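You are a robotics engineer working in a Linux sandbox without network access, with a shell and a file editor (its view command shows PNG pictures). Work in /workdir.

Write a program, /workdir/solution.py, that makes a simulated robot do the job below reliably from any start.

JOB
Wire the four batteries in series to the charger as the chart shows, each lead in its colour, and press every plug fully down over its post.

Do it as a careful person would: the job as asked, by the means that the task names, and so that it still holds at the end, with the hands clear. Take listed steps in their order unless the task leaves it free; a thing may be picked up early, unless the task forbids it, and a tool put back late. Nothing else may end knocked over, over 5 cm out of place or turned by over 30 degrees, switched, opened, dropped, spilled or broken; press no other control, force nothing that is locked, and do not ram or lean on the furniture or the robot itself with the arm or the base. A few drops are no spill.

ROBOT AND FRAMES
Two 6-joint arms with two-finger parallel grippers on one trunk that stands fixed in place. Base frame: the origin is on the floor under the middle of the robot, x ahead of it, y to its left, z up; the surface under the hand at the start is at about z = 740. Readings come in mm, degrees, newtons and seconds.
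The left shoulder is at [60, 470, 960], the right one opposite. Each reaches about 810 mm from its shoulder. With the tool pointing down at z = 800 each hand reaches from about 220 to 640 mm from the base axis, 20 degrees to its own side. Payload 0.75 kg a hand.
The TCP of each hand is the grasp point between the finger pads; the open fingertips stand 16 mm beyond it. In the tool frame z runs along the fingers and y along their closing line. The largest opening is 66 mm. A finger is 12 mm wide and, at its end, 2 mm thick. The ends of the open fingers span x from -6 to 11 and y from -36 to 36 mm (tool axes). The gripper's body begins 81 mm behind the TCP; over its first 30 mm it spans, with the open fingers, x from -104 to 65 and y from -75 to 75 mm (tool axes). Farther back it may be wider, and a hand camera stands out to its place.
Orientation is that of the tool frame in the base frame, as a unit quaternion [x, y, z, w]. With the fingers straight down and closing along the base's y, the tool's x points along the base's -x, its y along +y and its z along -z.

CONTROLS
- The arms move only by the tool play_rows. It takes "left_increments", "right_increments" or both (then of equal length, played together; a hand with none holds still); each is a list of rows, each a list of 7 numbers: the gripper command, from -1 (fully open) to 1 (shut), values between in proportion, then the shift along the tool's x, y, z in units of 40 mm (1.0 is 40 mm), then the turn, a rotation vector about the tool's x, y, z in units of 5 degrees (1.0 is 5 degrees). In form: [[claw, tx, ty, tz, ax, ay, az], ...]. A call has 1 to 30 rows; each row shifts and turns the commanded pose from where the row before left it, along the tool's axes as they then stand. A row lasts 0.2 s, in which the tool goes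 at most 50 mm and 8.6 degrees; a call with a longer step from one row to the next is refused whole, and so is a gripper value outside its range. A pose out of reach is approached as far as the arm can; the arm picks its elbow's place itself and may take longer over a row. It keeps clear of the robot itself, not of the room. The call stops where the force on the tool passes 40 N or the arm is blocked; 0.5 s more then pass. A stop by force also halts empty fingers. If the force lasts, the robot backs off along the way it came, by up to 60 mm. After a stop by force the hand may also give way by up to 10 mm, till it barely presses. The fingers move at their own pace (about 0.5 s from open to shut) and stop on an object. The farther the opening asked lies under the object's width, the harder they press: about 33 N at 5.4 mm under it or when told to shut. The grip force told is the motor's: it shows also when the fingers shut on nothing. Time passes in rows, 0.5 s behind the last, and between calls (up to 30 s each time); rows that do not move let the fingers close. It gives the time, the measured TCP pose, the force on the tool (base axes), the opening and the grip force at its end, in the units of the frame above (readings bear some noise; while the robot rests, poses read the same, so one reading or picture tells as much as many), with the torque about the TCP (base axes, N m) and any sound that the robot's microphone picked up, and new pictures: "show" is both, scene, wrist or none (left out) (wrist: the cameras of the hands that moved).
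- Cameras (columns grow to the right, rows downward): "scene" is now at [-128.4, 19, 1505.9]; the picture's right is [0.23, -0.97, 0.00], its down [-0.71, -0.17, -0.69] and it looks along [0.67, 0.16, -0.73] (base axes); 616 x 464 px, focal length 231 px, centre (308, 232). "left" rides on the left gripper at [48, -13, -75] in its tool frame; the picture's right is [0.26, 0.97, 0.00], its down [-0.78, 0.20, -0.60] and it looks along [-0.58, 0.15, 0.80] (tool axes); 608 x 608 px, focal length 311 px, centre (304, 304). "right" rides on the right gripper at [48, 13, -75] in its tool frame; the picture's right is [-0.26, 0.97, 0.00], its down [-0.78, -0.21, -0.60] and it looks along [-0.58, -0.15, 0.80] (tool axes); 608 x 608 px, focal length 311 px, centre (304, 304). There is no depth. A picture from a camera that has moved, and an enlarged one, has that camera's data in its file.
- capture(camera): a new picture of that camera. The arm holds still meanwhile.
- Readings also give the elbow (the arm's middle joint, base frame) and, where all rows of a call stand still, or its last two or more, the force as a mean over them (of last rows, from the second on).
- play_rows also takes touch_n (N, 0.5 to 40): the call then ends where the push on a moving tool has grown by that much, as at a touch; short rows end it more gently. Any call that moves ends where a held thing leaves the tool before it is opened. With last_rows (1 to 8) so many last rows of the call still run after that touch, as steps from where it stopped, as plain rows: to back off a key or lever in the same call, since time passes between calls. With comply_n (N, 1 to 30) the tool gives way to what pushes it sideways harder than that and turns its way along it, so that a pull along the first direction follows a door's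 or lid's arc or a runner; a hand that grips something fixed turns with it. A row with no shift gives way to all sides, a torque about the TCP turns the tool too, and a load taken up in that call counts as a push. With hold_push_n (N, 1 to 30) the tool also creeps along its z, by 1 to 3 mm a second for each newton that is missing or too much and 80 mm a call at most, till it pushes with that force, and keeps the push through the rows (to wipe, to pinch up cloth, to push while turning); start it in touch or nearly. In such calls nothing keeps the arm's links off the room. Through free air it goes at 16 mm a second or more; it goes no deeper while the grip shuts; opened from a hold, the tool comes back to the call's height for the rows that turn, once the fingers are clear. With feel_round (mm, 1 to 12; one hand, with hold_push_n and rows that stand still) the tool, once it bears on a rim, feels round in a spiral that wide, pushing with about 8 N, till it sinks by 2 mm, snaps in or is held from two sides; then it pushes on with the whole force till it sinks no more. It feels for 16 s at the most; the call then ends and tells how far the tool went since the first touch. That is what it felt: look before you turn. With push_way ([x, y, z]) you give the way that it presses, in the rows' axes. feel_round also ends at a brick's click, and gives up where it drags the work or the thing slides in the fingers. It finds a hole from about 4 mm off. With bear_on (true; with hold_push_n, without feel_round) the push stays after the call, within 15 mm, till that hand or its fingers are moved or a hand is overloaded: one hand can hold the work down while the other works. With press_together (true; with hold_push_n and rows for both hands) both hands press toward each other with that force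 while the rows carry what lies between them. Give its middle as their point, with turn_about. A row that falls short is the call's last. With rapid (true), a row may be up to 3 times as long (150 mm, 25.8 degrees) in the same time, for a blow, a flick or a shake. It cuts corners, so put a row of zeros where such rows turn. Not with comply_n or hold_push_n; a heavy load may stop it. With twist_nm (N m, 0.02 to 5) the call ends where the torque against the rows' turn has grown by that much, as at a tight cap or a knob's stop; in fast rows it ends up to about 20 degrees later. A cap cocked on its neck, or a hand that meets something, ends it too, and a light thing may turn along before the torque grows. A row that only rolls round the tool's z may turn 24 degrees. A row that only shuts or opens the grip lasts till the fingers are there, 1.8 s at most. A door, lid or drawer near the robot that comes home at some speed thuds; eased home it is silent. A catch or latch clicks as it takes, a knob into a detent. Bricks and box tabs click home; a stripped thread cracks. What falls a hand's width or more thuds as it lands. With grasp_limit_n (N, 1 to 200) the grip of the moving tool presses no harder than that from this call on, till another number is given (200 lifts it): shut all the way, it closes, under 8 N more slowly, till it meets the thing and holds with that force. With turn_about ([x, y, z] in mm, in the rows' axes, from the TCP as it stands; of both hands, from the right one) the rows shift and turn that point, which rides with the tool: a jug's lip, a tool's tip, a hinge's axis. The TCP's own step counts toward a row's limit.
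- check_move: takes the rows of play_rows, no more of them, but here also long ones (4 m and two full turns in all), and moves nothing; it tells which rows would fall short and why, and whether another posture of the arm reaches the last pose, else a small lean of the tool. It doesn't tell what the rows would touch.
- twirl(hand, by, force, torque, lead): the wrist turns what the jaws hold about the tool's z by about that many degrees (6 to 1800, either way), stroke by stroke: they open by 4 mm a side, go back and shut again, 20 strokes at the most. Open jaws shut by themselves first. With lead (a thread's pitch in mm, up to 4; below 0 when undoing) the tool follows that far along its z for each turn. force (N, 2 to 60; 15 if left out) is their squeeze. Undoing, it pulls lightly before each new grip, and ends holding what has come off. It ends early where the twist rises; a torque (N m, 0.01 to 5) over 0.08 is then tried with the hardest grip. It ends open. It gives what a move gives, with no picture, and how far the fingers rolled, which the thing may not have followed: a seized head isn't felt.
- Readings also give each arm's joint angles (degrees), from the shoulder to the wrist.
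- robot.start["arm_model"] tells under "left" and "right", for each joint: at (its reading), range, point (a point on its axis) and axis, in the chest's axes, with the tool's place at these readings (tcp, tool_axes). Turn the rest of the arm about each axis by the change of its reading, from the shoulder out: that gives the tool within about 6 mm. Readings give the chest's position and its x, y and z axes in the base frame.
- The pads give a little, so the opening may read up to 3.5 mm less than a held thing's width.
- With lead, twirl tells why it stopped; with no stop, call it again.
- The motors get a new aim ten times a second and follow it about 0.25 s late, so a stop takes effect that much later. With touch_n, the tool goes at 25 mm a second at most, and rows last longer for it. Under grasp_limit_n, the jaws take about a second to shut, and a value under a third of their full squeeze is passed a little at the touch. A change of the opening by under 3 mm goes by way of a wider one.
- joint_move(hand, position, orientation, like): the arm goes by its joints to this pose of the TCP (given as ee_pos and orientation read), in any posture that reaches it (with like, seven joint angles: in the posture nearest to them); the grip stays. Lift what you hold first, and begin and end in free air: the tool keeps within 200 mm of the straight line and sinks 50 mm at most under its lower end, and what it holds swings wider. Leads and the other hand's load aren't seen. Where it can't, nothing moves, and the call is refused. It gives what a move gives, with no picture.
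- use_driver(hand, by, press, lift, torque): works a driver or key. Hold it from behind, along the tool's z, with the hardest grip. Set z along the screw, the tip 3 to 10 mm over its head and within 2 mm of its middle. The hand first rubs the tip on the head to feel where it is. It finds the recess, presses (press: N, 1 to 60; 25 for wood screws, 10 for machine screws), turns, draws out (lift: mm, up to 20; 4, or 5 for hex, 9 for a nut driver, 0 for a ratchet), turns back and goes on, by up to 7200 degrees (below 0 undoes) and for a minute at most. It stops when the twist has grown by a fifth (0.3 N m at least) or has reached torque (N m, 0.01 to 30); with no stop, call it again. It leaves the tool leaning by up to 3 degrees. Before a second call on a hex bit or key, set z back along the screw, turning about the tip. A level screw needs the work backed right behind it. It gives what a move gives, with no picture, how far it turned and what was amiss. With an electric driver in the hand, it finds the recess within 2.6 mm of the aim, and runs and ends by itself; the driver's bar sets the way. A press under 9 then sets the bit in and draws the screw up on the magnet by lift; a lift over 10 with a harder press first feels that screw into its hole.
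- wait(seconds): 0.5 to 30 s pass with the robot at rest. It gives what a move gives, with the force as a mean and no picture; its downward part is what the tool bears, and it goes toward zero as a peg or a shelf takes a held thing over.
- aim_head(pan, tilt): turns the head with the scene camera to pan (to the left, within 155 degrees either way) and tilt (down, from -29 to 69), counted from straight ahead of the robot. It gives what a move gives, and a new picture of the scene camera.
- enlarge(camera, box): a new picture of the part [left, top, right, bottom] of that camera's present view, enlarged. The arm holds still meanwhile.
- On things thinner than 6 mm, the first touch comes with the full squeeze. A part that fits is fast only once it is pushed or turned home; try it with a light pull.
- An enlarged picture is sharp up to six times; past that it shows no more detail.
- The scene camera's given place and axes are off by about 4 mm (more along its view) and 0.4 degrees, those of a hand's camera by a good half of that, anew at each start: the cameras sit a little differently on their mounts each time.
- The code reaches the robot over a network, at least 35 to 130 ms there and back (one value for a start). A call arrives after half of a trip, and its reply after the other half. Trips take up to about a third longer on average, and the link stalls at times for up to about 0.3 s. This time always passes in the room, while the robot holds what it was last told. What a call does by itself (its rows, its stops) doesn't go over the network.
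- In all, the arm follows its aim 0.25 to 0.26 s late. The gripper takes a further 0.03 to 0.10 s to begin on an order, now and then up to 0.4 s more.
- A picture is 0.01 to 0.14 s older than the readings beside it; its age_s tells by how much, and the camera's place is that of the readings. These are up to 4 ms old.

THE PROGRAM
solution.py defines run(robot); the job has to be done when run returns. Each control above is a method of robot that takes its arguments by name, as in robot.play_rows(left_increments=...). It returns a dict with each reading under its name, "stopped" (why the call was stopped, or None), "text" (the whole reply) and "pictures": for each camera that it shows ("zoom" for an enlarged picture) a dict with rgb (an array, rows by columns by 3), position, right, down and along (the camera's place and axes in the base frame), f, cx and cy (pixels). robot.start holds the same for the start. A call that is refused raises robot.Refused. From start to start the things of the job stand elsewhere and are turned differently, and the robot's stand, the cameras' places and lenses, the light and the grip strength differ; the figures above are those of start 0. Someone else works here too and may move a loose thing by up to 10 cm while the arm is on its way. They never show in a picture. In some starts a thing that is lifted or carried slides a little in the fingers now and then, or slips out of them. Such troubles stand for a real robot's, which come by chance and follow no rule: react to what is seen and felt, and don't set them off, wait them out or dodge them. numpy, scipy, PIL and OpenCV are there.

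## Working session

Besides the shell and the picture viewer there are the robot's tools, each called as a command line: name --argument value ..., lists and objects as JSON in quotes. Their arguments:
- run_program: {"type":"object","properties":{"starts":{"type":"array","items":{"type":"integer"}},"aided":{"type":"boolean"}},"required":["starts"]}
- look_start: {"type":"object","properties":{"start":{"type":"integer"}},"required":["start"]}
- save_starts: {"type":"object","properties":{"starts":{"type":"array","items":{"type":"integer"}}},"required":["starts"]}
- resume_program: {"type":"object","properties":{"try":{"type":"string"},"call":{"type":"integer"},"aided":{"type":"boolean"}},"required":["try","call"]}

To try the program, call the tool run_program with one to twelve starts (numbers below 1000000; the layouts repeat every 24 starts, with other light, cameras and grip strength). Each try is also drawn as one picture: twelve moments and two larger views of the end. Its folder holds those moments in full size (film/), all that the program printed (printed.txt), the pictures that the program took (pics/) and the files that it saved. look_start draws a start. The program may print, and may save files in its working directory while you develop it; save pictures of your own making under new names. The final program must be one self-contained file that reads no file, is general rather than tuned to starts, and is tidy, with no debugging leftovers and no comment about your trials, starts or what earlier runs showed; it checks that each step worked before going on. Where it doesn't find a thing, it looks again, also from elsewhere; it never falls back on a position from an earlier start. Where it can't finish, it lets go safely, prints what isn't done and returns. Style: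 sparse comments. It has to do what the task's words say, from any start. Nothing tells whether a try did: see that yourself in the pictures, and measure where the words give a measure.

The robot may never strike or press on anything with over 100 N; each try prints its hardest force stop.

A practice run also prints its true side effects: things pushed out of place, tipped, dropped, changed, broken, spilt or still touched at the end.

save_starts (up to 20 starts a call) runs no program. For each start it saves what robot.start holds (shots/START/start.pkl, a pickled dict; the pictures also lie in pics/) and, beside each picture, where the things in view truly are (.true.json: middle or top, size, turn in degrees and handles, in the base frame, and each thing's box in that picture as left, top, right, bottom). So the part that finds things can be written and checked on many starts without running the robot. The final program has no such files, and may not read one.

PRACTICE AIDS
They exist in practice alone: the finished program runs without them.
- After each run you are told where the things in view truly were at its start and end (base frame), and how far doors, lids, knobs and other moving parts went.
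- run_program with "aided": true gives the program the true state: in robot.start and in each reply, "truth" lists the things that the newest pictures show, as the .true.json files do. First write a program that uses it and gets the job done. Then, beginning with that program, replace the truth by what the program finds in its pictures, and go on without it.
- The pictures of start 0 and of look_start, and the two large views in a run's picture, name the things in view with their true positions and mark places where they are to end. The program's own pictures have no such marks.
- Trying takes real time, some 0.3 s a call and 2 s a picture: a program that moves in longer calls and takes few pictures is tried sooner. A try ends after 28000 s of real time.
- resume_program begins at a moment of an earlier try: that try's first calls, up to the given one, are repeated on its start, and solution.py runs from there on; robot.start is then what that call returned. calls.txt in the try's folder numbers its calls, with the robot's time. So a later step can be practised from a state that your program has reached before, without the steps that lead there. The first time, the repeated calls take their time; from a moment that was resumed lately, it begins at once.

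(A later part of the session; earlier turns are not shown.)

```bash
cd /workdir && python3 fin.py && wc solution.py && cat solution.py | head -500
```

```text
unused ['_', '__init__'] attrs []
undefined []
1857 lines; long: []
 1856 12040 90651 solution.py
"""Wire four batteries in series to their charger.

The head's camera finds the rack and the leads, and a hand's camera guides each plug onto its post, where it is
pressed home. The bench is surveyed anew before every step, so what has moved, slipped or risen is dealt with.
"""
from contextlib import suppress
from itertools import combinations, product

import cv2
import numpy as np
from scipy.spatial.transform import Rotation as Rot

# ---------------------------------------------------------------- geometry (mm, degrees, 4x4 poses)

UP = np.array([0.0, 0.0, 1.0])


def norm(v):
    return np.sqrt(np.einsum('...i,...i', v, v))


def unit(v):
    v = np.asarray(v, float)
    return v / (norm(v)[..., None] + 1e-12)


def ramp(x, lo, hi):
    return np.clip((x - lo) / (hi - lo), 0, 1)


def wrap(a):
    return (a + 180) % 360 - 180


def heading(v):
    return np.degrees(np.arctan2(v[..., 1], v[..., 0]))


def toward(azimuth):
    return turned(azimuth)[:3, 0]


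def angle(a, b):
    return np.degrees(np.arccos(np.clip(unit(a) @ unit(b), -1, 1)))


def frame(R=np.eye(3), p=(0, 0, 0)):
    T = np.eye(4)
    T[:3, :3], T[:3, 3] = R, p
    return T


def turned(azimuth, p=(0, 0, 0), back=0.0):
    return frame(Rot.from_euler('ZY', [azimuth, -back], degrees=True).as_matrix(), p)


def ori(azimuth=0.0, tilt=0.0):
    """The tool pointing down, its tip swung by tilt toward azimuth."""
    return Rot.from_euler('ZY', [azimuth, 180 - tilt], degrees=True).as_matrix()


def swing(a, b):
    return Rot.from_rotvec(unit(np.cross(a, b)) * angle(a, b), degrees=True).as_matrix()


def inv(T):
    return frame(T[:3, :3].T, -T[:3, :3].T @ T[:3, 3])


def apply(T, P):
    return np.asarray(P, float) @ T[:3, :3].T + T[:3, 3]


def shifted(T, d):
    return frame(T[:3, :3], T[:3, 3] + d)


def between(A, B, t):
    turn = Rot.from_matrix(A[:3, :3].T @ B[:3, :3]).as_rotvec()
    return frame(A[:3, :3] @ Rot.from_rotvec(turn * t).as_matrix(), A[:3, 3] + (B[:3, 3] - A[:3, 3]) * t)


def gap(A, B):
    return norm(A[:3, 3] - B[:3, 3]), np.degrees(Rot.from_matrix(A[:3, :3].T @ B[:3, :3]).magnitude())


def lathe(profile, n=36):
    around = np.arange(n) * 2 * np.pi / n
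    return np.array([[r * np.cos(a), r * np.sin(a), z] for r, z in profile for a in around])


def box(x0, x1, y0, y1, z0, z1):
    return np.array([[x, y, z] for x in (x0, x1) for y in (y0, y1) for z in (z0, z1)], float)


def bevelled(a, b, z0, z1, c):
    return np.vstack([box(c - a, a - c, c - b, b - c, z0, z1), box(-a, a, c - b, b - c, z0 + c, z1 - c),
                      box(c - a, a - c, -b, b, z0 + c, z1 - c)])


def lattice(x0, x1, y0, y1, z0, z1, step=26):
    axes = [np.linspace(a, b, int(np.ceil((b - a) / step)) + 1) for a, b in ((x0, x1), (y0, y1), (z0, z1))]
    return np.stack(np.meshgrid(*axes), -1).reshape(-1, 3)


# ---------------------------------------------------------------- fitting shapes to pictures

class View:
    """A white-balanced picture with its camera."""

    def __init__(self, pic):
        R = Rot.from_matrix(np.column_stack([pic['right'], pic['down'], pic['along']])).as_matrix()
        self.T = frame(R, pic['position'])
        self.f = float(pic['f'])
        self.c = np.array([pic['cx'], pic['cy']], float) - 0.5
        rgb = np.asarray(pic['rgb'])[:, :, :3].astype(np.float32)
        self.h, self.w = rgb.shape[:2]
        px = rgb[::4, ::4].reshape(-1, 3)
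        hi, lo = px.max(1), px.min(1)
        pale = px[(hi - lo < 0.38 * hi) & (hi > 0.55 * np.percentile(hi, 90))]
        grey = np.median(pale, 0) if len(pale) > 50 else np.full(3, 150.0)
        self.rgb = rgb / grey.astype(np.float32)
        self.hidden = np.zeros((self.h, self.w), np.uint8)
        r, g, b = cv2.split(cv2.GaussianBlur(self.rgb, (0, 0), 0.7))
        hi = np.maximum(np.maximum(r, g), b)
        level = hi + 0.08
        sat = (hi - np.minimum(np.minimum(r, g), b)) / level
        self.map = {
            'green': ramp((g - np.maximum(r, b)) / level, 0.10, 0.30),
            'red': ramp((r - np.maximum(g, b)) / level, 0.32, 0.50),
            'yellow': ramp((np.minimum(r, g) - b) / level, 0.22, 0.42) * ramp((r - g) / level, -0.15, -0.05),
            'black': ramp(hi, 0.50, 0.32) * ramp(sat, 0.38, 0.22),
            'grey': ramp(hi, 0.36, 0.52) * ramp(sat, 0.42, 0.22)}

    @property
    def eye(self):
        return self.T[:3, 3]

    def project(self, P):
        Q = (P - self.eye) @ self.T[:3, :3]
        return Q[..., :2] / np.maximum(Q[..., 2:], 1.0) * self.f + self.c

    def scale(self, p):
        return self.f / max((p - self.eye) @ self.T[:3, 2], 1.0)

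    def ray(self, uv):
        d = (np.asarray(uv, float) - self.c) / self.f
        return unit(np.concatenate([d, np.ones_like(d[..., :1])], -1) @ self.T[:3, :3].T)

    def on_plane(self, uv, z):
        d = self.ray(uv)
        return self.eye + d * (z - self.eye[2]) / d[..., 2:]

    def dull(self, scale):
        """Count the highlights on black things as black, given the pixels to a millimetre."""
        disc = cv2.getStructuringElement(cv2.MORPH_ELLIPSE, (2 * int(4 * scale) + 1,) * 2)
        closed = cv2.morphologyEx(self.map['black'] * (self.hidden == 0), cv2.MORPH_CLOSE, disc)
        self.map['black'] = np.maximum(self.map['black'], np.minimum(closed, ramp(self.rgb.max(2), 0.72, 0.58)))

    def mask(self, *bodies, grow=0):
        mask = np.zeros_like(self.hidden)
        for P in bodies:
            P = P[(P - self.eye) @ self.T[:3, 2] > 4]
            if len(P) > 2:
                hull = cv2.convexHull(np.clip(self.project(P) * 4, -2e4, 2e4).astype(np.int32))
                cv2.fillConvexPoly(mask, hull, 1, shift=2)
                if grow:
                    cv2.polylines(mask, [hull], True, 1, 2 * grow, shift=2)
        return mask


def sample(img, uv):
    uv = uv.astype(np.float32)
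    return cv2.remap(img, uv[..., 0], uv[..., 1], cv2.INTER_LINEAR, borderMode=cv2.BORDER_REPLICATE)


def outline(view, P, spacing=3.0):
    """Points on the silhouette of the convex body P, and their outward normals in the picture."""
    if ((P - view.eye) @ view.T[:3, 2]).min() < 15:
        return np.zeros((0, 3)), np.zeros((0, 2))
    uv = view.project(P)
    this = cv2.convexHull(uv.astype(np.float32), returnPoints=False)[:, 0]
    following = np.roll(this, -1)
    edge = uv[following] - uv[this]
    length = norm(edge) + 1e-9
    ends = np.cumsum(length)
    n = int(np.clip(ends[-1] / spacing, 8, 300))
    s = (np.arange(n) + 0.5) * ends[-1] / n
    k = np.searchsorted(ends, s)
    t = (1 - (ends[k] - s) / length[k])[:, None]
    points = P[this[k]] * (1 - t) + P[following[k]] * t
    normals = unit(edge[k][:, ::-1] * [1, -1])
    return points, normals * np.sign(np.sum(normals * (view.project(points) - uv[this].mean(0)), 1))[:, None]


def find_edges(view, uv, normals, inside, outside, reach):
    """Offset along each normal to the nearest step out of the inside colour, and its strength."""
    steps = np.arange(-reach - 4, reach + 5)
    grid = uv[:, None] + steps[None, :, None] * normals[:, None]

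    def fall(colour):
        m = sample(view.map[colour], grid)
        return (m[:, 1:-7] + m[:, 2:-6] + m[:, 3:-5] - m[:, 5:-3] - m[:, 6:-2] - m[:, 7:-1]) / 3

    score = np.minimum(fall(inside), -fall(outside)) if outside else fall(inside)
    blocked = sample(view.hidden, grid)
    score *= (blocked[:, 1:-7] == 0) & (blocked[:, 7:-1] == 0)
    offsets = steps[4:-4]
    best = np.argmax(score * (1 - 0.4 * (offsets / (reach + 1)) ** 2), 1)
    at = uv + offsets[best][:, None] * normals
    fine = np.arange(-3, 3.01, 0.5)
    profile = sample(view.rgb, at[:, None] + fine[None, :, None] * normals[:, None])
    slope = np.einsum('nkc,nc->nk', np.diff(profile, axis=1), profile[:, -1] - profile[:, 0])
    slope = np.maximum(slope, 0) ** 2 + 1e-12
    shift = slope @ (fine[:-1] + 0.25) / slope.sum(1)
    return offsets[best] + shift, ramp(score[np.arange(len(uv)), best], 0.3, 0.6)


def match(view, parts, T, pivot, reach, joined):
    """Edge offsets along the model's outline, their weights, and how they change with its pose."""
    found = [np.zeros((0, 8))]
    bodies = [apply(T, part[0]) for part in parts]
    for body, (_, inside, outside) in zip(bodies, parts):
        points, normals = outline(view, body)
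        uv = view.project(points)
        keep = (uv > 4).all(1) & (uv < [view.w - 5, view.h - 5]).all(1)
        if keep.any():
            keep &= sample(view.hidden, uv[None])[0] == 0
        for other in bodies if joined else ():
            if other is not body:
                hull = cv2.convexHull(view.project(other).astype(np.float32))
                keep &= np.array([cv2.pointPolygonTest(hull, tuple(p), True) < -1.5 for p in uv], bool)
        if keep.any():
            points, normals = points[keep], normals[keep]
            offset, weight = find_edges(view, uv[keep], normals, inside, outside, reach)
            q = (points - view.eye) @ view.T[:3, :3]
            push = np.column_stack([normals, -np.sum(normals * q[:, :2], 1) / q[:, 2]]) * view.f / q[:, 2:]
            push = push @ view.T[:3, :3].T
            found.append(np.column_stack([push, np.cross(points - pivot, push), offset, weight]))
    found = np.vstack(found)
    return found[:, :6], found[:, 6], found[:, 7]


def fit(views, parts, poses, slack, reaches, pivot=(0, 0, 0), starts=None, joined=False):
    """Move a model till its outline lies on the edges in the pictures.

    It has one orientation, but a place of its own in each view. slack is how far (mm, degrees) it may
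    be from the given poses. Returns the new poses and, for each view, the points matched and looked for.
    """
    n = len(views)
    now = list(starts or poses)
    prior = np.diag(np.append(np.full(3 * n, slack[0]), np.radians(np.ones(3) * slack[1])) ** -2.0)
    for reach in reaches:
        centres = [apply(T, pivot) for T in now]
        terms = [match(view, parts, T, c, reach, joined) for view, T, c in zip(views, now, centres)]
        J = np.vstack([np.hstack([np.kron(np.eye(n)[i], t[0][:, :3]), t[0][:, 3:]]) for i, t in enumerate(terms)])
        offset, weight = (np.concatenate([t[k] for t in terms]) for k in (1, 2))
        drift = np.concatenate([c - apply(T, pivot) for c, T in zip(centres, poses)]
                               + [Rot.from_matrix(now[0][:3, :3] @ poses[0][:3, :3].T).as_rotvec()])
        step = np.zeros(3 * n + 3)
        for width in reach / np.arange(1, 5):
            trust = weight / (1 + ((offset - J @ step) / max(width, 0.6)) ** 2) ** 2
            step = np.linalg.solve(J.T @ (J * trust[:, None]) + prior, J.T @ (trust * offset) - prior @ drift)
        R = Rot.from_rotvec(step[-3:]).as_matrix()
        now = [frame(R, c + d - R @ c) @ T for T, c, d in zip(now, centres, step.reshape(-1, 3))]
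    hits = np.split(weight * np.exp(-(offset - J @ step) ** 2), np.cumsum([len(t[1]) for t in terms])[:-1])
    return now, np.array([[h.sum(), len(h)] for h in hits])


def align(view, parts, T, span):
    """Turn T about the camera to where, within span pixels, its edges match best."""
    size, pad = 2 * span + 1, 2 * span + 8
    soft = {name: np.pad(cv2.GaussianBlur(view.map[name], (0, 0), 1.5) * (view.hidden == 0), pad)
            for name in {name for part in parts for name in part[1:] if name}}

    def window(name, p):
        x, y = np.round(p).astype(int) + pad - span
        return soft[name][y:y + size, x:x + size]

    score, spots = np.zeros((size, size), np.float32), []
    for P, inside, outside in parts:
        points, normals = outline(view, apply(T, P), 5)
        for p, n in zip(view.project(points), 3 * normals):
            if -span < p[0] < view.w + span and -span < p[1] < view.h + span:
                score += window(inside, p - n) * (window(outside, p + n) if outside else 1 - window(inside, p + n))
                spots.append(p)
    if not spots:
        return T
    k = np.arange(-span, span + 1) / span
    score *= 1 - 0.15 * (k[:, None] ** 2 + k[None] ** 2)
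    y, x = np.unravel_index(score.argmax(), score.shape)
    middle = np.median(spots, 0)
    R = swing(view.ray(middle), view.ray(middle + [x - span, y - span]))
    return frame(R, view.eye - R @ view.eye) @ T


# ---------------------------------------------------------------- the things

TABLE = 740.0
EDGE = 280.0  # x of the table's front edge
TOP = 93.0  # battery lids above the table
SEAT = TOP + 17  # middle of a plug that is home
SPAN = 220.0  # a stretched lead, from plug to plug

# The rack's frame: origin on the table under its middle, x to the rear, y to the left.
BATTERIES = (142.5, 47.5, -47.5, -142.5)
POSTS = {'charger +': (0.0, 235.0), 'charger -': (0.0, -235.0),
         **{f'{n} {sign}': (x, y) for n, y in enumerate(BATTERIES, 1) for sign, x in (('-', -42.0), ('+', 42.0))}}

# The chart, from right to left so that no lead arches over a post still to be used; nearer post first.
CHART = [('black', '4 -', 'charger -'), ('yellow', '3 -', '4 +'), ('yellow', '2 -', '3 +'),
         ('yellow', '1 -', '2 +'), ('red', 'charger +', '1 +')]
OTHER_END = {post: other for _, *posts in CHART for post, other in (posts, posts[::-1])}

# Boxes round the batteries, their bar, the charger's posts, the charger, the tray, the plate and the table.
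BLOCKS = np.array([[-56, 56, -177, 177, 0, TOP], [-10, 10, -205, 205, 0, TOP + 5], [-23, 23, 214, 256, 0, TOP],
                   [-23, 23, -256, -214, 0, TOP], [110, 260, -125, 125, 0, 85], [-66, 66, -190, 190, 0, 19],
                   [-72, 72, -276, 276, 0, 4], [-900, 900, -900, 900, -90, 0]])


def rack_parts():
    """Convex parts of the rack, each with its colour and the colour around it."""
    post = lathe([(4.96, 2), (4.96, 13.9), (4.35, 15.3), (2.9, 15.95)], 24)
    collar = lathe([(12.4, 0), (12.4, 1.95)])
    marks = (box(-40.5, -35.8, -28.4, -18.8, 0, 0), box(37.8, 48, -24.9, -22.5, 0, 0),
             box(41.7, 44.1, -28.9, -18.6, 0, 0), box(-55.4, -55.4, -17.1, 17.1, -62.4, -27.9),
             box(-9.2, 8.4, -34, 34, 2.9, 3.6))
    parts = [(post + [x, y, TOP], 'grey', None) for x, y in POSTS.values()]
    for y in BATTERIES:
        lid = np.array([0, y, TOP])
        parts += [(collar + lid + [-42, 0, 0], 'black', 'green'), (collar + lid + [42, 0, 0], 'red', 'green'),
                  (bevelled(55.5, 34.35, -25, 0, 1.8) + lid, 'green', None)]
        parts += [(mark + lid, 'grey', 'green') for mark in marks]
    for colour, y in (('red', 235), ('black', -235)):
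        parts.append((bevelled(22.2, 20.1, 4, TOP - 0.3, 4) + [0, y, 0], colour, None))
    return parts + [(box(-22.5, -22.5, -244, -226, TOP - 30.1, TOP - 21.5), 'grey', 'black')]


RACK = rack_parts()

# A plug's frame: origin in its middle, z to its top, x along the boot where the cable leaves it.
PLUG = lathe([(10.4, -15), (11, -14.2), (11, 13.2), (10.5, 14.5), (9.2, 15)])
BOOT = lathe([(4.7, 9), (3.0, 20.5)], 16)[:, [2, 0, 1]] - [0, 0, 3]

FINGER = np.array([[x, y, 15.67] for x in (-4.8, 5.16) for y in (0.05, 1.64)]
                  + [[x, y, -32] for x in (-21.19, 15.28) for y in (4.41, 20.81)])
FINGER_ROOT = np.array([[x, y, z] for x, z in ((-28, -50), (22, -48), (20, -62), (-20, -62)) for y in (5.5, 32)])


def fingers(width, shape=FINGER):
    return [(shape + [0, width / 2, 0]) * [1, side, 1] for side in (1, -1)]


def plug_parts(colour):
    return [(PLUG, colour, None), (BOOT, colour, None)]


def resting_height(plug):
    return TABLE + 15 * abs(plug[2, 2]) + 11 * norm(plug[:2, 2])


# ---------------------------------------------------------------- finding the rack, plugs and leads

def find_rack(view):
    """The rack's pose in a view of the whole bench, or None."""
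    v, u = np.nonzero(view.map['green'] > 0.5)
    P = view.on_plane(np.column_stack([u, v]), TABLE + TOP)
    P = P[(P[:, 0] < 700) & (abs(P[:, 1]) < 400)]
    if len(P) < 500:
        return None
    near = P[P[:, 0] < np.percentile(P[:, 0], 60)]
    T = turned(-np.degrees(np.arctan(np.polyfit(near[:, 1], near[:, 0], 1)[0])),
               (np.median(P[:, 0]) + 25, np.mean(np.percentile(near[:, 1], (2, 98))), TABLE))
    T = align(view, RACK, T, 45)
    (T,), score = fit([view], RACK, [T], (20, 3), (14, 10, 8, 5, 3, 2, 2), (0, 0, TOP))
    return T if score[0, 0] > 0.2 * score[0, 1] else None


def blobs(view, colour, radius, allowed):
    """Middles of the patches of a colour that are as thick as a plug, whose radius is given in pixels."""
    mask = ((view.map[colour] > 0.5) & (view.hidden == 0)).astype(np.uint8)
    _, labels, stats, _ = cv2.connectedComponentsWithStats(1 - mask, connectivity=4)
    mask |= (stats[:, cv2.CC_STAT_AREA] < 1.2 * radius ** 2)[labels]
    depth = cv2.distanceTransform(mask, cv2.DIST_L2, 5)
    weight = cv2.GaussianBlur(depth, (0, 0), 0.4 * radius) * (depth > 0.62 * radius) * allowed
    spots = []
    while weight.max() > 0 and len(spots) < 16:
        v, u = np.unravel_index(weight.argmax(), weight.shape)
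        if depth[v, u] < 1.7 * radius:
            spots.append(np.array([u, v], float))
        cv2.circle(weight, (int(u), int(v)), int(1.6 * depth[v, u]) + 1, 0, -1)
    return spots


def cylinder(eye, rays, radius, lo, hi):
    """Distance along rays to a cylinder round the z axis (infinite where they miss), and its normals there."""
    a, b = np.sum(rays[..., :2] ** 2, -1) + 1e-9, np.sum(eye[..., :2] * rays[..., :2], -1)
    half = np.sqrt(np.maximum(b * b - a * (np.sum(eye[..., :2] ** 2, -1) - radius ** 2), 0)) / a
    ends = [(z - eye[..., 2]) / (rays[..., 2] + 1e-9) for z in (lo, hi)]
    side, end = -b / a - half, np.minimum(*ends)
    t = np.maximum(side, end)
    normals = np.where((side > end)[..., None], (eye + t[..., None] * rays) * [1, 1, 0] / radius, -np.sign(rays) * UP)
    return np.where(t < np.minimum(side + 2 * half, np.maximum(*ends)), t, np.inf), normals


def mismatch(view, colour, poses):
    """How badly each pose explains the plug's patch of colour and the shading in it; 1 is not at all."""
    middle = poses[0, :3, 3]
    grid = np.mgrid[-26:26.1:1.3, -26:26.1:1.3].reshape(2, -1).T
    uv = view.project(middle) + grid[norm(grid) < 26] * view.scale(middle)
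    uv = uv[sample(view.hidden, uv[None])[0] == 0]
    inside = sample(view.map[colour], uv[None])[0] if len(uv) else np.zeros(0)
    if (inside > 0.5).sum() < 30:
        return np.ones(len(poses))
    light = np.log(sample(view.rgb, uv[None])[0].max(1) + 0.03)
    inner = sample(cv2.erode(view.map[colour], np.ones((3, 3))), uv[None])[0] > 0.5
    R = poses[:, :3, :3]
    eye, rays = (view.eye - poses[:, None, :3, 3]) @ R, view.ray(uv) @ R
    t, normals = cylinder(eye, rays, 11, -15, 15)
    P = eye + np.minimum(t, 1e4)[..., None] * rays
    r = norm(P[..., :2])
    hole, rim = (P[..., 2] < -14.9) & (r < 5.5), (abs(P[..., 2]) > 13) & (r > 9)
    rim |= (P[..., 2] < -14.9) & (abs(r - 6.5) < 1)
    for radius, lo, hi in ((4.3, 9, 15), (3.4, 15, 20.5), (2.5, 20.5, 28)):
        s, n = cylinder((eye + 3 * UP)[..., [1, 2, 0]], rays[..., [1, 2, 0]], radius, lo, hi)
        normals = np.where((s < t)[..., None], n[..., [2, 0, 1]], normals)
        hole, rim, t = hole & (s >= t), rim & (s >= t), np.minimum(s, t)
    hit = np.isfinite(t)
    # Brightness goes with the way a surface faces, and falls toward the table.
    n = normals @ np.swapaxes(R, 1, 2)
    h = np.where(hit, view.eye[2] + np.minimum(t, 1e4) * view.ray(uv)[:, 2] - middle[2], 0)[..., None] / 15
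    X = np.concatenate([n, n * n, n * np.roll(n, 1, -1), h, h * h], -1)
    spread = np.mean(abs(light - np.median(light[inside > 0.5]))[inside > 0.5]) + 0.02
    weight = hit * inner * ~hole * ~rim
    for _ in range(2):
        W = np.swapaxes(X * weight[..., None], 1, 2)
        off = light - (X @ np.linalg.solve(W @ X + 0.05 * np.eye(11), (W @ light)[..., None]))[..., 0]
        weight = weight / (1 + (off / spread) ** 2)
    shade = np.where(hole, ramp(off, -0.2, 0), 1 - np.exp(-(1.6 * off / spread) ** 2))
    shade = np.where(inner & ~rim, shade, 0.25)
    return np.where(hit, 1 - inside * (1 - shade), inside).sum(1) / inside.sum()


def fit_plug(views, centres, colour, anchor=None):
    """Poses of a plug that may lie any way up near the given centres, and the share of its outline seen.

    anchor is where the other end of its lead is held, if it is.
    """
    def refined(parts, R, near, reaches, slack=40):
        poses, score = fit(views, parts, [frame(R, p) for p in centres], (8, slack), reaches,
                           starts=[frame(R, T[:3, 3]) for T in near], joined=True)
        return np.mean(score[:, 0] / (score[:, 1] + 6)), poses

    def doubt(poses, turns):
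        turn = poses[0] @ turns
        cost = np.mean([mismatch(view, colour, T @ turns) for view, T in zip(views, poses)], 0)
        cost += 0.3 * ramp(turn[:, 2, 0], -0.35, -0.6) + 0.1 * ramp(turn[:, 2, 2], -0.3, -0.7)
        if anchor is not None:
            cost += 0.1 * ramp(turn[:, :3, 0] @ unit(anchor - centres[0]), 0.3, -0.3)
        return cost - 0.02 * (turn[:, 2, 2] > 0.98) - 0.02 * (abs(turn[:, 2, 2]) < 0.05)

    parts = plug_parts(colour)
    reach = int(np.clip(4 * views[-1].scale(centres[-1]), 5, 14))
    leans = [(0, 0)] + [(a, 45) for a in range(0, 360, 60)] + [(a, 90) for a in range(0, 180, 45)]
    bodies = [refined(parts[:1], turned(a, back=b)[:3, :3], [frame(p=p) for p in centres], (reach, reach // 2, 3, 2))
              for a, b in leans]
    bodies.sort(key=lambda body: -body[0])
    # The outline is nearly the same whichever end is nearer.
    (share, best), ray = bodies[0], unit(centres[-1] - views[-1].eye)
    bodies.insert(1, refined(parts[:1], swing(UP, best[0][:3, 2] - 2 * ray * (ray @ best[0][:3, 2])), best, (3, 2)))
    distinct = []
    for _, poses in (body for body in bodies if body[0] > 0.7 * share or body is bodies[0]):
        if all(abs(poses[0][:3, 2] @ other[0][:3, 2]) < 0.96 for other in distinct):
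            distinct.append(poses)
    turns = np.array([turned(0, back=flip) @ turned(a) for flip in (0, 180) for a in range(0, 360, 10)])
    results = []
    for poses in distinct[:3]:
        slack = 40
        if abs(poses[0][2, 2]) < 0.35:
            slack = 0.5
            poses = refined(parts[:1], swing(UP, poses[0][:3, 2] * [1, 1, 0]), poses, (3, 2), slack)[1]
        cost = doubt(poses, turns)
        for k in cost.reshape(2, -1).argmin(1) + [0, len(turns) // 2]:
            share, found = refined(parts, (poses[0] @ turns[k])[:3, :3], poses, (4, 3, 2, 2), slack)
            results.append((doubt(found, turns[:1])[0] - 0.3 * share, found, share))
    return min(results, key=lambda result: result[0])[1:]


def arch(A, B):
    """A smooth curve of the cable's length from plug A to plug B."""
    a, b = apply(A, (21, 0, -3)), apply(B, (21, 0, -3))
    t = np.linspace(0, 1, 37)[:, None]
    curves = [(1 - t) ** 3 * a + 3 * t * (1 - t) ** 2 * (a + k * A[:3, 0]) + 3 * t * t * (1 - t) * (b + k * B[:3, 0])
              + t ** 3 * b for k in range(30, 170, 10)]
    return min(curves, key=lambda P: abs(norm(np.diff(P, axis=0)).sum() - (SPAN - 42)))


def trace(view, colour, A, B):
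    """The best way for a cable from plug A to plug B through the picture, and the share of it in colour."""
    curve = arch(A, B)
```

```bash
cd /workdir && sed -n 500,960p solution.py
```

```text
    curve = arch(A, B)
    uv = view.project(curve)
    normals = unit(np.gradient(uv, axis=0))[:, ::-1] * [1, -1]
    aside = np.arange(-40, 41) * view.scale(curve[0])
    grid = uv[:, None] + aside[None, :, None] * normals[:, None]
    seen = sample(cv2.GaussianBlur(view.map[colour], (0, 0), 1.0), grid)
    jump = np.subtract.outer(np.arange(81), np.arange(81))
    total, back = -0.1 * (np.arange(81) - 40.0) ** 2, []
    for row in seen[1:]:
        options = total[None] - 0.012 * jump ** 2
        back.append(options.argmax(1))
        total = options.max(1) + row
    path = [np.argmax(total - 0.1 * (np.arange(81) - 40.0) ** 2)]
    for came in back[::-1]:
        path.insert(0, came[path[0]])
    rows = np.arange(len(uv))
    way = grid[rows, path]
    length = norm(np.diff(view.on_plane(way, curve[:, 2:]), axis=0)).sum()
    steps = np.diff(curve, axis=0)
    bend = np.max(norm(np.diff(unit(steps), axis=0)) / norm(steps[1:]))
    return way, seen[rows, path].mean() - ramp(abs(length - (SPAN - 42)), 25, 100) - 0.4 * ramp(bend, 0.08, 0.3)


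class Plug:
    def __init__(self, colour, pose, post=None):
        self.colour, self.pose, self.post = colour, pose, post
        self.firm = False  # seen to be fully down on its post
        self.presses = 0
        self.mate = None  # the plug at the cable's other end
        self.link = 0.0  # how plainly that cable is seen
        self.lead = None  # a token that it has shared with its mate so far
        self.way = self.cable = None  # the cable in the picture and on the table
        self.sights = []  # views of the plug, each with where its middle is in it

    @property
    def at(self):
        return self.pose[:3, 3]

    @property
    def anchor(self):
        """Where the other end of its lead is, if that is on a post."""
        return self.mate.at if self.mate and self.mate.post else None

    @property
    def stubborn(self):
        """Whether pressing it again has not helped, as when a cable lies under its foot."""
        return not self.firm and self.presses > 0 and self.presses % 2 == 0

    def balls(self):
        """Spheres (x, y, z, radius) that fill the plug and its boot."""
        spheres = ((0, 0, 4, 15), (0, 0, -4, 15), (19, 0, -3, 4), (29, 0, -3, 3))
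        return [np.append(apply(self.pose, s[:3]), s[3]) for s in spheres]


def standing_proud(view, plug):
    """How far above its seat a plug on a post stands, or None if the post is bare."""
    core = view.mask(apply(plug.pose, lathe([(4, -12), (4, 8)]))) > 0
    if view.map[plug.colour][core].mean() < 0.55 and view.map['grey'][core].mean() > 0.25:
        return None
    reach = int(np.clip(4 * view.scale(plug.at), 4, 14))
    (seen,), _ = fit([view], plug_parts(plug.colour), [plug.pose], (4, 2), (reach, reach // 2, 3, 2, 2), joined=True)
    ray = unit(plug.at - view.eye)
    across = UP - 0.94 * ray[2] * ray
    return across @ (seen[:3, 3] - plug.at) / across[2]


def on_post(view, plug):
    """The pose of a plug that was put on a post, from close by, or None if it is not there."""
    parts = plug_parts(plug.colour)
    if plug.colour != 'yellow':
        view.hidden |= view.mask(apply(plug.pose, lathe([(12.4, -17), (12.4, -15)])), grow=2)
    starts = [plug.pose, shifted(plug.pose, 5 * UP)]
    starts += [shifted(plug.pose, 7 * UP) @ turned(a, back=15) @ turned(-a, 2 * UP) for a in range(0, 360, 90)]
    fits = [fit([view], parts, [T], (3, 10), (10, 6, 4, 3, 2, 2), (0, 0, -12), joined=True) for T in starts]
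    (seen,), ((hits, n),) = max(fits, key=lambda found: found[1][0] @ [1, -0.3] - 0.3 * angle(found[0][0][:3, 2], UP))
    if hits < 0.4 * n:
        seen = plug.pose
    core = view.mask(apply(seen, lathe([(5, -10), (5, 10)]))) > view.hidden
    return seen if core.any() and view.map[plug.colour][core].mean() > 0.6 else None


def loose_plugs(view, rack, colour, most):
    """The plugs of a colour that lie on the table."""
    P = view.on_plane(np.dstack(np.meshgrid(np.arange(view.w), np.arange(view.h))), TABLE + 15)
    allowed = (P[..., 0] > 255) & (P[..., 0] < rack[0, 3] + 90) & (abs(P[..., 1]) < 620)
    view.hidden |= view.mask(*(apply(rack, box(*block)) for block in BLOCKS[:5]), grow=2)
    scale = view.scale(np.median(P[allowed > view.hidden], 0))
    view.dull(scale)
    found = []
    for spot in blobs(view, colour, 11 * scale, allowed):
        (pose,), share = fit_plug([view], [view.on_plane(spot, TABLE + 15)], colour)
        pose[:3, 3] = view.on_plane(view.project(pose[:3, 3]), resting_height(pose))
        found.append((share, Plug(colour, pose)))
        found[-1][1].sights = [(view, pose[:3, 3].copy())]
    plugs = []
    for share, plug in sorted(found, key=lambda f: -f[0]):
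        if share > 0.35 and all(norm(plug.at - other.at) > 17 for other in plugs):
            plugs.append(plug)
    return plugs[:most]


def pair_up(view, plugs):
    """Give each plug the mate that its cable leads to."""
    links = {(a, b): trace(view, a.colour, a.pose, b.pose) for a, b in combinations(plugs, 2)
             if a.colour == b.colour and not (a.post and b.post) and norm(a.at - b.at) < SPAN + 20}

    def best(rest):
        if len(rest) < 2:
            return 0, []
        a, options = rest[0], [best(rest[1:])]
        for b in rest[1:]:
            if (a, b) in links:
                total, pairs = best([p for p in rest[1:] if p is not b])
                known = (0.3 if a.lead is b.lead else -0.3) if a.lead and b.lead else 0
                options.append((total + links[a, b][1] + known + 1.5, pairs + [(a, b)]))
        return max(options, key=lambda option: option[0])

    for a, b in best(plugs)[1]:
        a.mate, b.mate = b, a
        a.lead = b.lead = object()
        a.link = b.link = links[a, b][1]
        a.way, b.way = links[a, b][0], links[a, b][0][::-1]
        # A cable sags to the table between its plugs.
        heights = 2.5 + 9.5 * ramp(abs(np.linspace([-1], [1], len(a.way))), 0.4, 0.9)
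        a.cable = b.cable = view.on_plane(a.way, TABLE + heights)


def lies_under(view, a, b):
    """Whether the lead of plug a passes under that of plug b."""
    def fine(way):
        return np.column_stack([np.interp(np.arange(0, len(way) - 1, 0.2), np.arange(len(way)), c) for c in way.T])

    mine, theirs = fine(a.way), fine(b.way)
    apart = norm(mine[:, None] - theirs[None])
    close = apart.min(1) < 2.0
    if not close.any():
        return False
    i = np.nonzero(close)[0]
    j = apart[i].argmin(1)
    if a.colour == b.colour:
        # A cable is highest next to its plugs.
        return np.minimum(j, len(theirs) - j).min() < np.minimum(i, len(mine) - i).min()
    spots = (mine[i] + theirs[j])[None] / 2
    return sample(view.map[b.colour], spots).mean() > sample(view.map[a.colour], spots).mean()


# ---------------------------------------------------------------- the arms

STIFFNESS = np.array([1.3, 4.1, 4.1, 0.65, 1.5, 0.5])  # N m for a degree
TRUNK = (149, 811)  # x and z of the trunk's upper front edge, which the robot keeps these spheres away from
HAND_BALLS = np.array([[x, y * side, z, r] for side in (1, -1) for x, y, z, r in
                       ((0, 35, -11, 50), (0, 27, -80, 78), (-100, 17, -113, 38), (0, 0, -171, 69))])


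class Chain:
    """Waist, shoulder, elbow and a ball wrist; angles in degrees."""

    def __init__(self, model, chest):
        points = np.array(model['point'], float)
        self.shoulder = apply(chest, points[1])
        self.upper = norm(points[3] - points[1])
        self.fore = norm(points[5] - points[3])
        self.hand = norm(np.array(model['tcp']) - points[5])

    def forward(self, q):
        upper = Rot.from_euler('ZY', q[:2], degrees=True).as_matrix()
        fore = Rot.from_euler('ZY', [q[0], q[1] + q[2]], degrees=True).as_matrix()
        R = fore @ Rot.from_euler('ZYZ', q[3:], degrees=True).as_matrix()
        return frame(R, self.shoulder + self.upper * upper[:, 2] + self.fore * fore[:, 2] + self.hand * R[:, 2])

    def solve(self, T):
        w = T[..., :3, 3] - self.hand * T[..., :3, 2] - self.shoulder
        waist = np.arctan2(w[..., 1], w[..., 0])
        d = norm(w)
        elbow = np.arccos(np.clip((d * d - self.upper ** 2 - self.fore ** 2) / (2 * self.upper * self.fore), -1, 1))
        bend = np.arctan2(self.fore * np.sin(elbow), self.upper + self.fore * np.cos(elbow))
        shoulder = np.arccos(w[..., 2] / d) - bend
        back = Rot.from_euler('ZY', np.stack([waist, shoulder + elbow], -1).reshape(-1, 2)).inv().as_matrix()
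        M = back.reshape(T[..., :3, :3].shape) @ T[..., :3, :3]
        wrist = [np.arctan2(M[..., 1, 2], M[..., 0, 2]), np.arccos(np.clip(M[..., 2, 2], -1, 1)),
                 np.arctan2(M[..., 2, 1], -M[..., 2, 0])]
        return np.degrees(np.stack([waist, shoulder, elbow, *wrist], -1))

    def give(self, q):
        """Degrees that each joint yields for a newton that the fingertips press down with."""
        heights = np.array([apply(self.forward(q + d), (0, 0, 12))[2] for d in np.eye(7, 6) * 0.1])
        return (heights[6] - heights[:6]) / np.radians(100) / STIFFNESS

    def margin(self, T, offsets):
        """Degrees left to the nearest joint limit, or the like for a stretched arm or a hand near the trunk."""
        q = self.solve(T) - offsets
        spare = self.upper + self.fore - norm(T[..., :3, 3] - self.hand * T[..., :3, 2] - self.shoulder)
        left = np.minimum(q - [-110, -60, 4, -120, 14, -171], [110, 80, 155, 120, 122, 171] - q)
        left = np.maximum(left, left / [1, 1, 1, 12, 3, 1])  # two of these limits only keep off the straight wrist
        balls = HAND_BALLS[:, :3] @ np.swapaxes(T[..., ::2, :3], -1, -2) + T[..., None, ::2, 3]
        clear = (norm(np.maximum(balls - TRUNK, 0)) - HAND_BALLS[:, 3]).min(-1)
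        return np.minimum(np.minimum(left.min(-1), (spare - 8) / 2.5), (clear - 14) / 2)


OPEN, OPEN_CLAW, NARROW_CLAW = 46.0, -0.4, -0.05


class Retry(Exception):
    """A step did not work out: let go, look again and plan anew."""


def hovering(hands, height):
    """Hand poses drawn back, half upward and half along the fingers."""
    moved = hands.copy()
    moved[..., :3, 3] += height * unit(UP - hands[..., :3, 2])
    return moved


def straight(start, goals, step):
    path = [start]
    for goal in goals:
        shift, turn = gap(path[-1], goal)
        n = int(max(shift / step, turn / 6.5)) + 1
        path += [between(path[-1], goal, (i + 1) / n) for i in range(n)]


class Arm:
    """One arm. Goals are poses of its fingers in the world as the head camera sees it."""

    def __init__(self, robot, side):
        self.robot, self.side, self.reply = robot, side, robot.start
        chest = frame(np.array(self.reply['chest axes']).T, self.reply['chest position'])
        self.chain = Chain(self.reply['arm_model'][side], chest)
        outward = 1 if side == 'left' else -1
        self.rest = frame(ori(), (380, 560 * outward, 1010))
        self.lookout = frame(ori(), (310, 200 * outward, 1010))
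        self.command = self.reading
        self.claw, self.lost = -1.0, False
        # Offsets of the six joints, of the arm's foot and of the hand's camera; learnt from seeing the rack.
        self.error, self.doubt = np.zeros(12), np.diag([1, 0.4, 0.5, 3.5, 1, 1.5, 5, 5, 3, 1.5, 1.5, 1.5]) ** 2
        self.learnt_at = None
        self.local = np.eye(4)  # what the last look adds to that
        self.tips = frame(p=(2.8, 0, 0.9))  # the fingers as the hand's camera sees them, in the tool's frame
        self.camera = inv(self.reading) @ View(self.reply['pictures'][side]).T
        # How far each joint trails its command when falling and when rising; learnt on the way.
        self.lag = np.array([[-0.15, -1.3, -0.35, -0.3, -0.4, -0.1], [0.15, 0.4, 0.5, 0.3, 0.2, 0.1]])
        self.free_lag = None  # the same before a cable began to pull
        self.push = 0.0  # the downward force that the command is set for
        self.held = None  # the pose of a plug in the fingers
        self.trail = []  # the way that it has been carried
        self.find_fingers(self.reply['pictures'][side])
        self.first_view = self.view(self.reply['pictures'][side])

    @property
    def reading(self):
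        R = Rot.from_quat(self.reply[self.side + '_orientation']).as_matrix()
        return frame(R, self.reply[self.side + '_ee_pos'])

    @property
    def hand(self):
        return self.true(self.reading) @ self.tips

    @property
    def width(self):
        return self.reply[self.side + '_width']

    @property
    def force(self):
        return np.array(self.reply[self.side + '_ft_force'])

    def modelled(self, q, error):
        return frame(p=error[6:9]) @ self.chain.forward(q + error[:6]) @ frame(p=error[9:])

    def true(self, reading):
        return self.local @ self.modelled(self.chain.solve(reading), self.error)

    def flange(self, hands):
        return frame(p=-self.error[6:9]) @ inv(self.local) @ hands @ inv(frame(p=self.error[9:]) @ self.tips)

    def joints(self, hands):
        return self.chain.solve(self.flange(hands)) - self.error[:6]

    def margin(self, hands):
        return self.chain.margin(self.flange(hands), self.error[:6])

    def learn(self, reading, seen):
        """Take in where the tool truly was at a reading, unless that is beyond belief."""
        def miss(error):
            T = self.modelled(q, error)
            turn = Rot.from_matrix(seen[:3, :3] @ T[:3, :3].T).as_rotvec(degrees=True)
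            return np.append(seen[:3, 3] - T[:3, 3], turn)

        q = self.chain.solve(reading)
        off = miss(self.error)
        H = np.column_stack([off - miss(self.error + d) for d in np.eye(12)])
        surprise = np.linalg.inv(H @ self.doubt @ H.T + np.diag([2, 2, 2, 0.6, 0.6, 0.6]) ** 2)
        if off @ surprise @ off > 120:
            return False
        if self.learnt_at is None or abs(q - self.learnt_at).max() > 8:
            gain = self.doubt @ H.T @ surprise
            self.error, self.doubt, self.learnt_at = self.error + gain @ off, self.doubt - gain @ H @ self.doubt, q
        self.local = seen @ inv(self.modelled(q, self.error))
        return True

    def shift(self, d):
        self.local = shifted(self.local, d)

    def winding(self, hands):
        """How far the hand is turned about the vertical, whole turns of the joints counted."""
        q = self.joints(hands)
        rough = q[..., 0] - q[..., 5]
        return rough + wrap(heading(hands[..., :3, 1]) - 90 - rough)

    def play(self, poses, look=False, rapid=False):
        rows, last = [], self.command
        for T in poses:
            shift, turn = gap(last, T)
            n = 1 if rapid else int(max(shift / 45, turn / 8)) + 1
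            for S in [between(last, T, (i + 1) / n) for i in range(n)]:
                D = inv(last) @ S
                row = [self.claw, *D[:3, 3] / 40, *Rot.from_matrix(D[:3, :3]).as_rotvec(degrees=True) / 5]
                rows.append([float(x) for x in row])
                last = S
        self.command = last
        for i in range(0, len(rows), 30):
            extra = {'show': 'wrist'} if look and i + 30 >= len(rows) else {'rapid': True} if rapid else {}
            self.reply = self.robot.play_rows(**{self.side + '_increments': rows[i:i + 30]}, **extra)
            if self.reply['stopped'] or 'out of reach' in self.reply['text']:
                self.command, self.push, self.lost = self.reading, 0.0, True
                raise Retry(f"the {self.side} arm stopped: {self.reply['stopped'] or 'out of reach'}")
        if self.held is not None and self.width < 12:
            raise Retry('the plug slipped out of the fingers')

    def can_follow(self, path):
        margins = self.margin(path)
        return margins.min() > min(margins[0], 0) - 2.5 and abs(np.diff(self.joints(path), axis=0)).max() < 90

    def move(self, *goals, step=20.0, push=0.0, look=False):
        """Straight lines through the goals, with each joint led by as much as friction and push hold it back."""
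        path = straight(self.hand, goals, step)
        if not self.can_follow(path):
            raise Retry(f'the {self.side} arm cannot go that way')
        joints = self.joints(path)
        small = len(goals) == 1 and gap(path[0], path[-1])[0] < 8
        mark = joints[0]
        give = self.chain.give(joints[-1])
        lead = self.chain.solve(self.command) - mark - give * self.push
        poses, run = [], np.zeros(6)
        for q, force in zip(joints[1:], np.linspace(self.push, push, len(joints))[1:]):
            d = q - mark
            want = np.where(d > 0, self.lag[1], self.lag[0])
            if small and not (push or self.push):
                want = np.where(d > 0, np.maximum(want, lead), np.minimum(want, lead))
            lead = lead + (want - lead) * ramp(abs(d), 0.03, 0.15)
            run = np.where(abs(d) > 0.1, np.where(d * run > 0, run + d, d), run)
            mark = np.where(abs(d) > 0.1, q, mark)
            poses.append(self.chain.forward(q + lead + give * force))
        if self.held is not None:
            self.trail += goals
        pushed, self.push = push or self.push, push
        self.play(poses + poses[-1:], look)
        if pushed or self.lost:
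            return
        now = self.chain.solve(self.reading)
        for j in np.nonzero((abs(run) > 2) | (abs(run) > 0.3) & ((now - joints[0]) * run > 0.1))[0]:
            way = int(run[j] > 0)
            self.lag[way, j] += 0.5 * np.clip(q[j] + lead[j] - now[j] - self.lag[way, j], -1, 1)

    def shake(self):
        if self.margin(shifted(self.hand, 60 * UP)) > 1:
            self.play([shifted(self.command, 60 * UP), self.command] * 4, rapid=True)

    def sink(self, R, point, target, forces, enough=-np.inf):
        """Bring a point of the hand straight down to a target, pushing with each force in turn."""
        for force in forces:
            height = apply(self.hand, point)[2] - target[2]
            if height < enough:
                break
            force = min(force, self.push + 0.7 * max(36 - norm(self.force), 0))  # short of the robot's force stop
            self.move(frame(R, target + UP * max(height - 3, 0) - R @ point), step=2, push=force)

    def resume(self):
        """After a stop the robot aims at a pose that is not known: give it a known one."""
        if self.lost:
            T = self.reading
            self.reply = self.robot.joint_move(hand=self.side, position=T[:3, 3].tolist(),
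                                               orientation=Rot.from_matrix(T[:3, :3]).as_quat().tolist(),
                                               like=self.reply[self.side + '_joint angles'])
            self.command, self.lost = T, False

    def sweep(self, start, goal, track=None):
        """Poses along a track from start to goal, with the wrist turning evenly so that it meets no limit."""
        def posed(q):
            return self.local @ self.modelled(q, self.error) @ self.tips

        q0, q1 = self.joints(start), self.joints(goal)
        n = int(max(abs(q1 - q0).max() / 6, gap(start, goal)[0] / 35)) + 2
        free, stiff = [0, 1, 2, 4], np.diag([0.05, 0.05, 0.3, 0.6])
        poses = []
        for t in np.arange(1, n) / n:
            target = track(t) if track else between(start, goal, t)[:3, 3]
            even = q0 + (q1 - q0) * t
            q = even.copy()
            for _ in range(3):
                here = posed(q)[:3, 3]
                J = np.column_stack([posed(q + d)[:3, 3] - here for d in np.eye(6)[free]])
                q[free] += np.linalg.solve(J.T @ J + stiff, J.T @ (target - here) - stiff @ (q - even)[free])
                q[[2, 4]] = np.clip(q[[2, 4]], np.minimum(even[[2, 4]], (28, 22)), np.maximum(even[[2, 4]], (150, 117)))
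            poses.append(self.within_reach(posed(q)))
        return poses + [goal]

    def within_reach(self, T):
        """T, drawn toward the shoulder or away from the trunk as far as need be."""
        if self.margin(T) > 1:
            return T
        ways = unit([(self.chain.shoulder - T[:3, 3]) * [1, 1, 0], UP, (1, 0, 0)])
        tries = np.array([shifted(T, way * d) for d in range(0, 200, 8) for way in ways])
        return tries[np.argmax(self.margin(tries) > 1)]

    def travel(self, goal, look=False):
        """Up, across above everything on the bench, and down to the goal."""
        shift, turn = gap(self.hand, goal)
        if shift < 45 and turn < 25:
            return self.move(goal, look=look)
        self.local = np.eye(4)
        start, end = (self.within_reach(shifted(T, UP * max(TABLE + 215 - T[2, 3], 0))) for T in (self.hand, goal))
        self.move(start, *self.sweep(start, end), goal, goal, step=40, look=look)

    def park(self):
        if gap(self.hand, self.rest)[0] > 50:
            self.travel(self.rest)

    def grip(self, claw, look=False):
        self.claw = claw
        self.play([self.command] * 4, look)

    def let_go(self, claw=OPEN_CLAW):
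        self.held = None
        if self.free_lag is not None:
            self.lag, self.free_lag = self.free_lag, None
        if self.push:
            self.move(self.hand)
        self.grip(claw)

    def put_back(self):
        """Take a held plug back by the way it came."""
        if self.held is not None and self.width > 12:
            self.held = None
            high = [T for T in self.trail if T[2, 3] > TABLE + SEAT + 25]
            self.move(shifted(self.hand, UP * 25), *high[::-1], *self.trail[1::-1])

    def withdraw(self):
        if gap(self.hand, self.rest)[0] > 50:
            self.let_go()
            self.move(self.within_reach(hovering(self.hand, 40)), step=10)

    def view(self, picture):
        view = View(picture)
        view.reading = self.reading
        view.T = self.true(self.reading) @ self.camera
        shapes = fingers(self.width) + fingers(self.width, np.vstack([FINGER[4:], FINGER_ROOT]))
        view.hidden = view.mask(*(apply(self.hand, P) for P in shapes), grow=2)
        return view

    def look(self):
```

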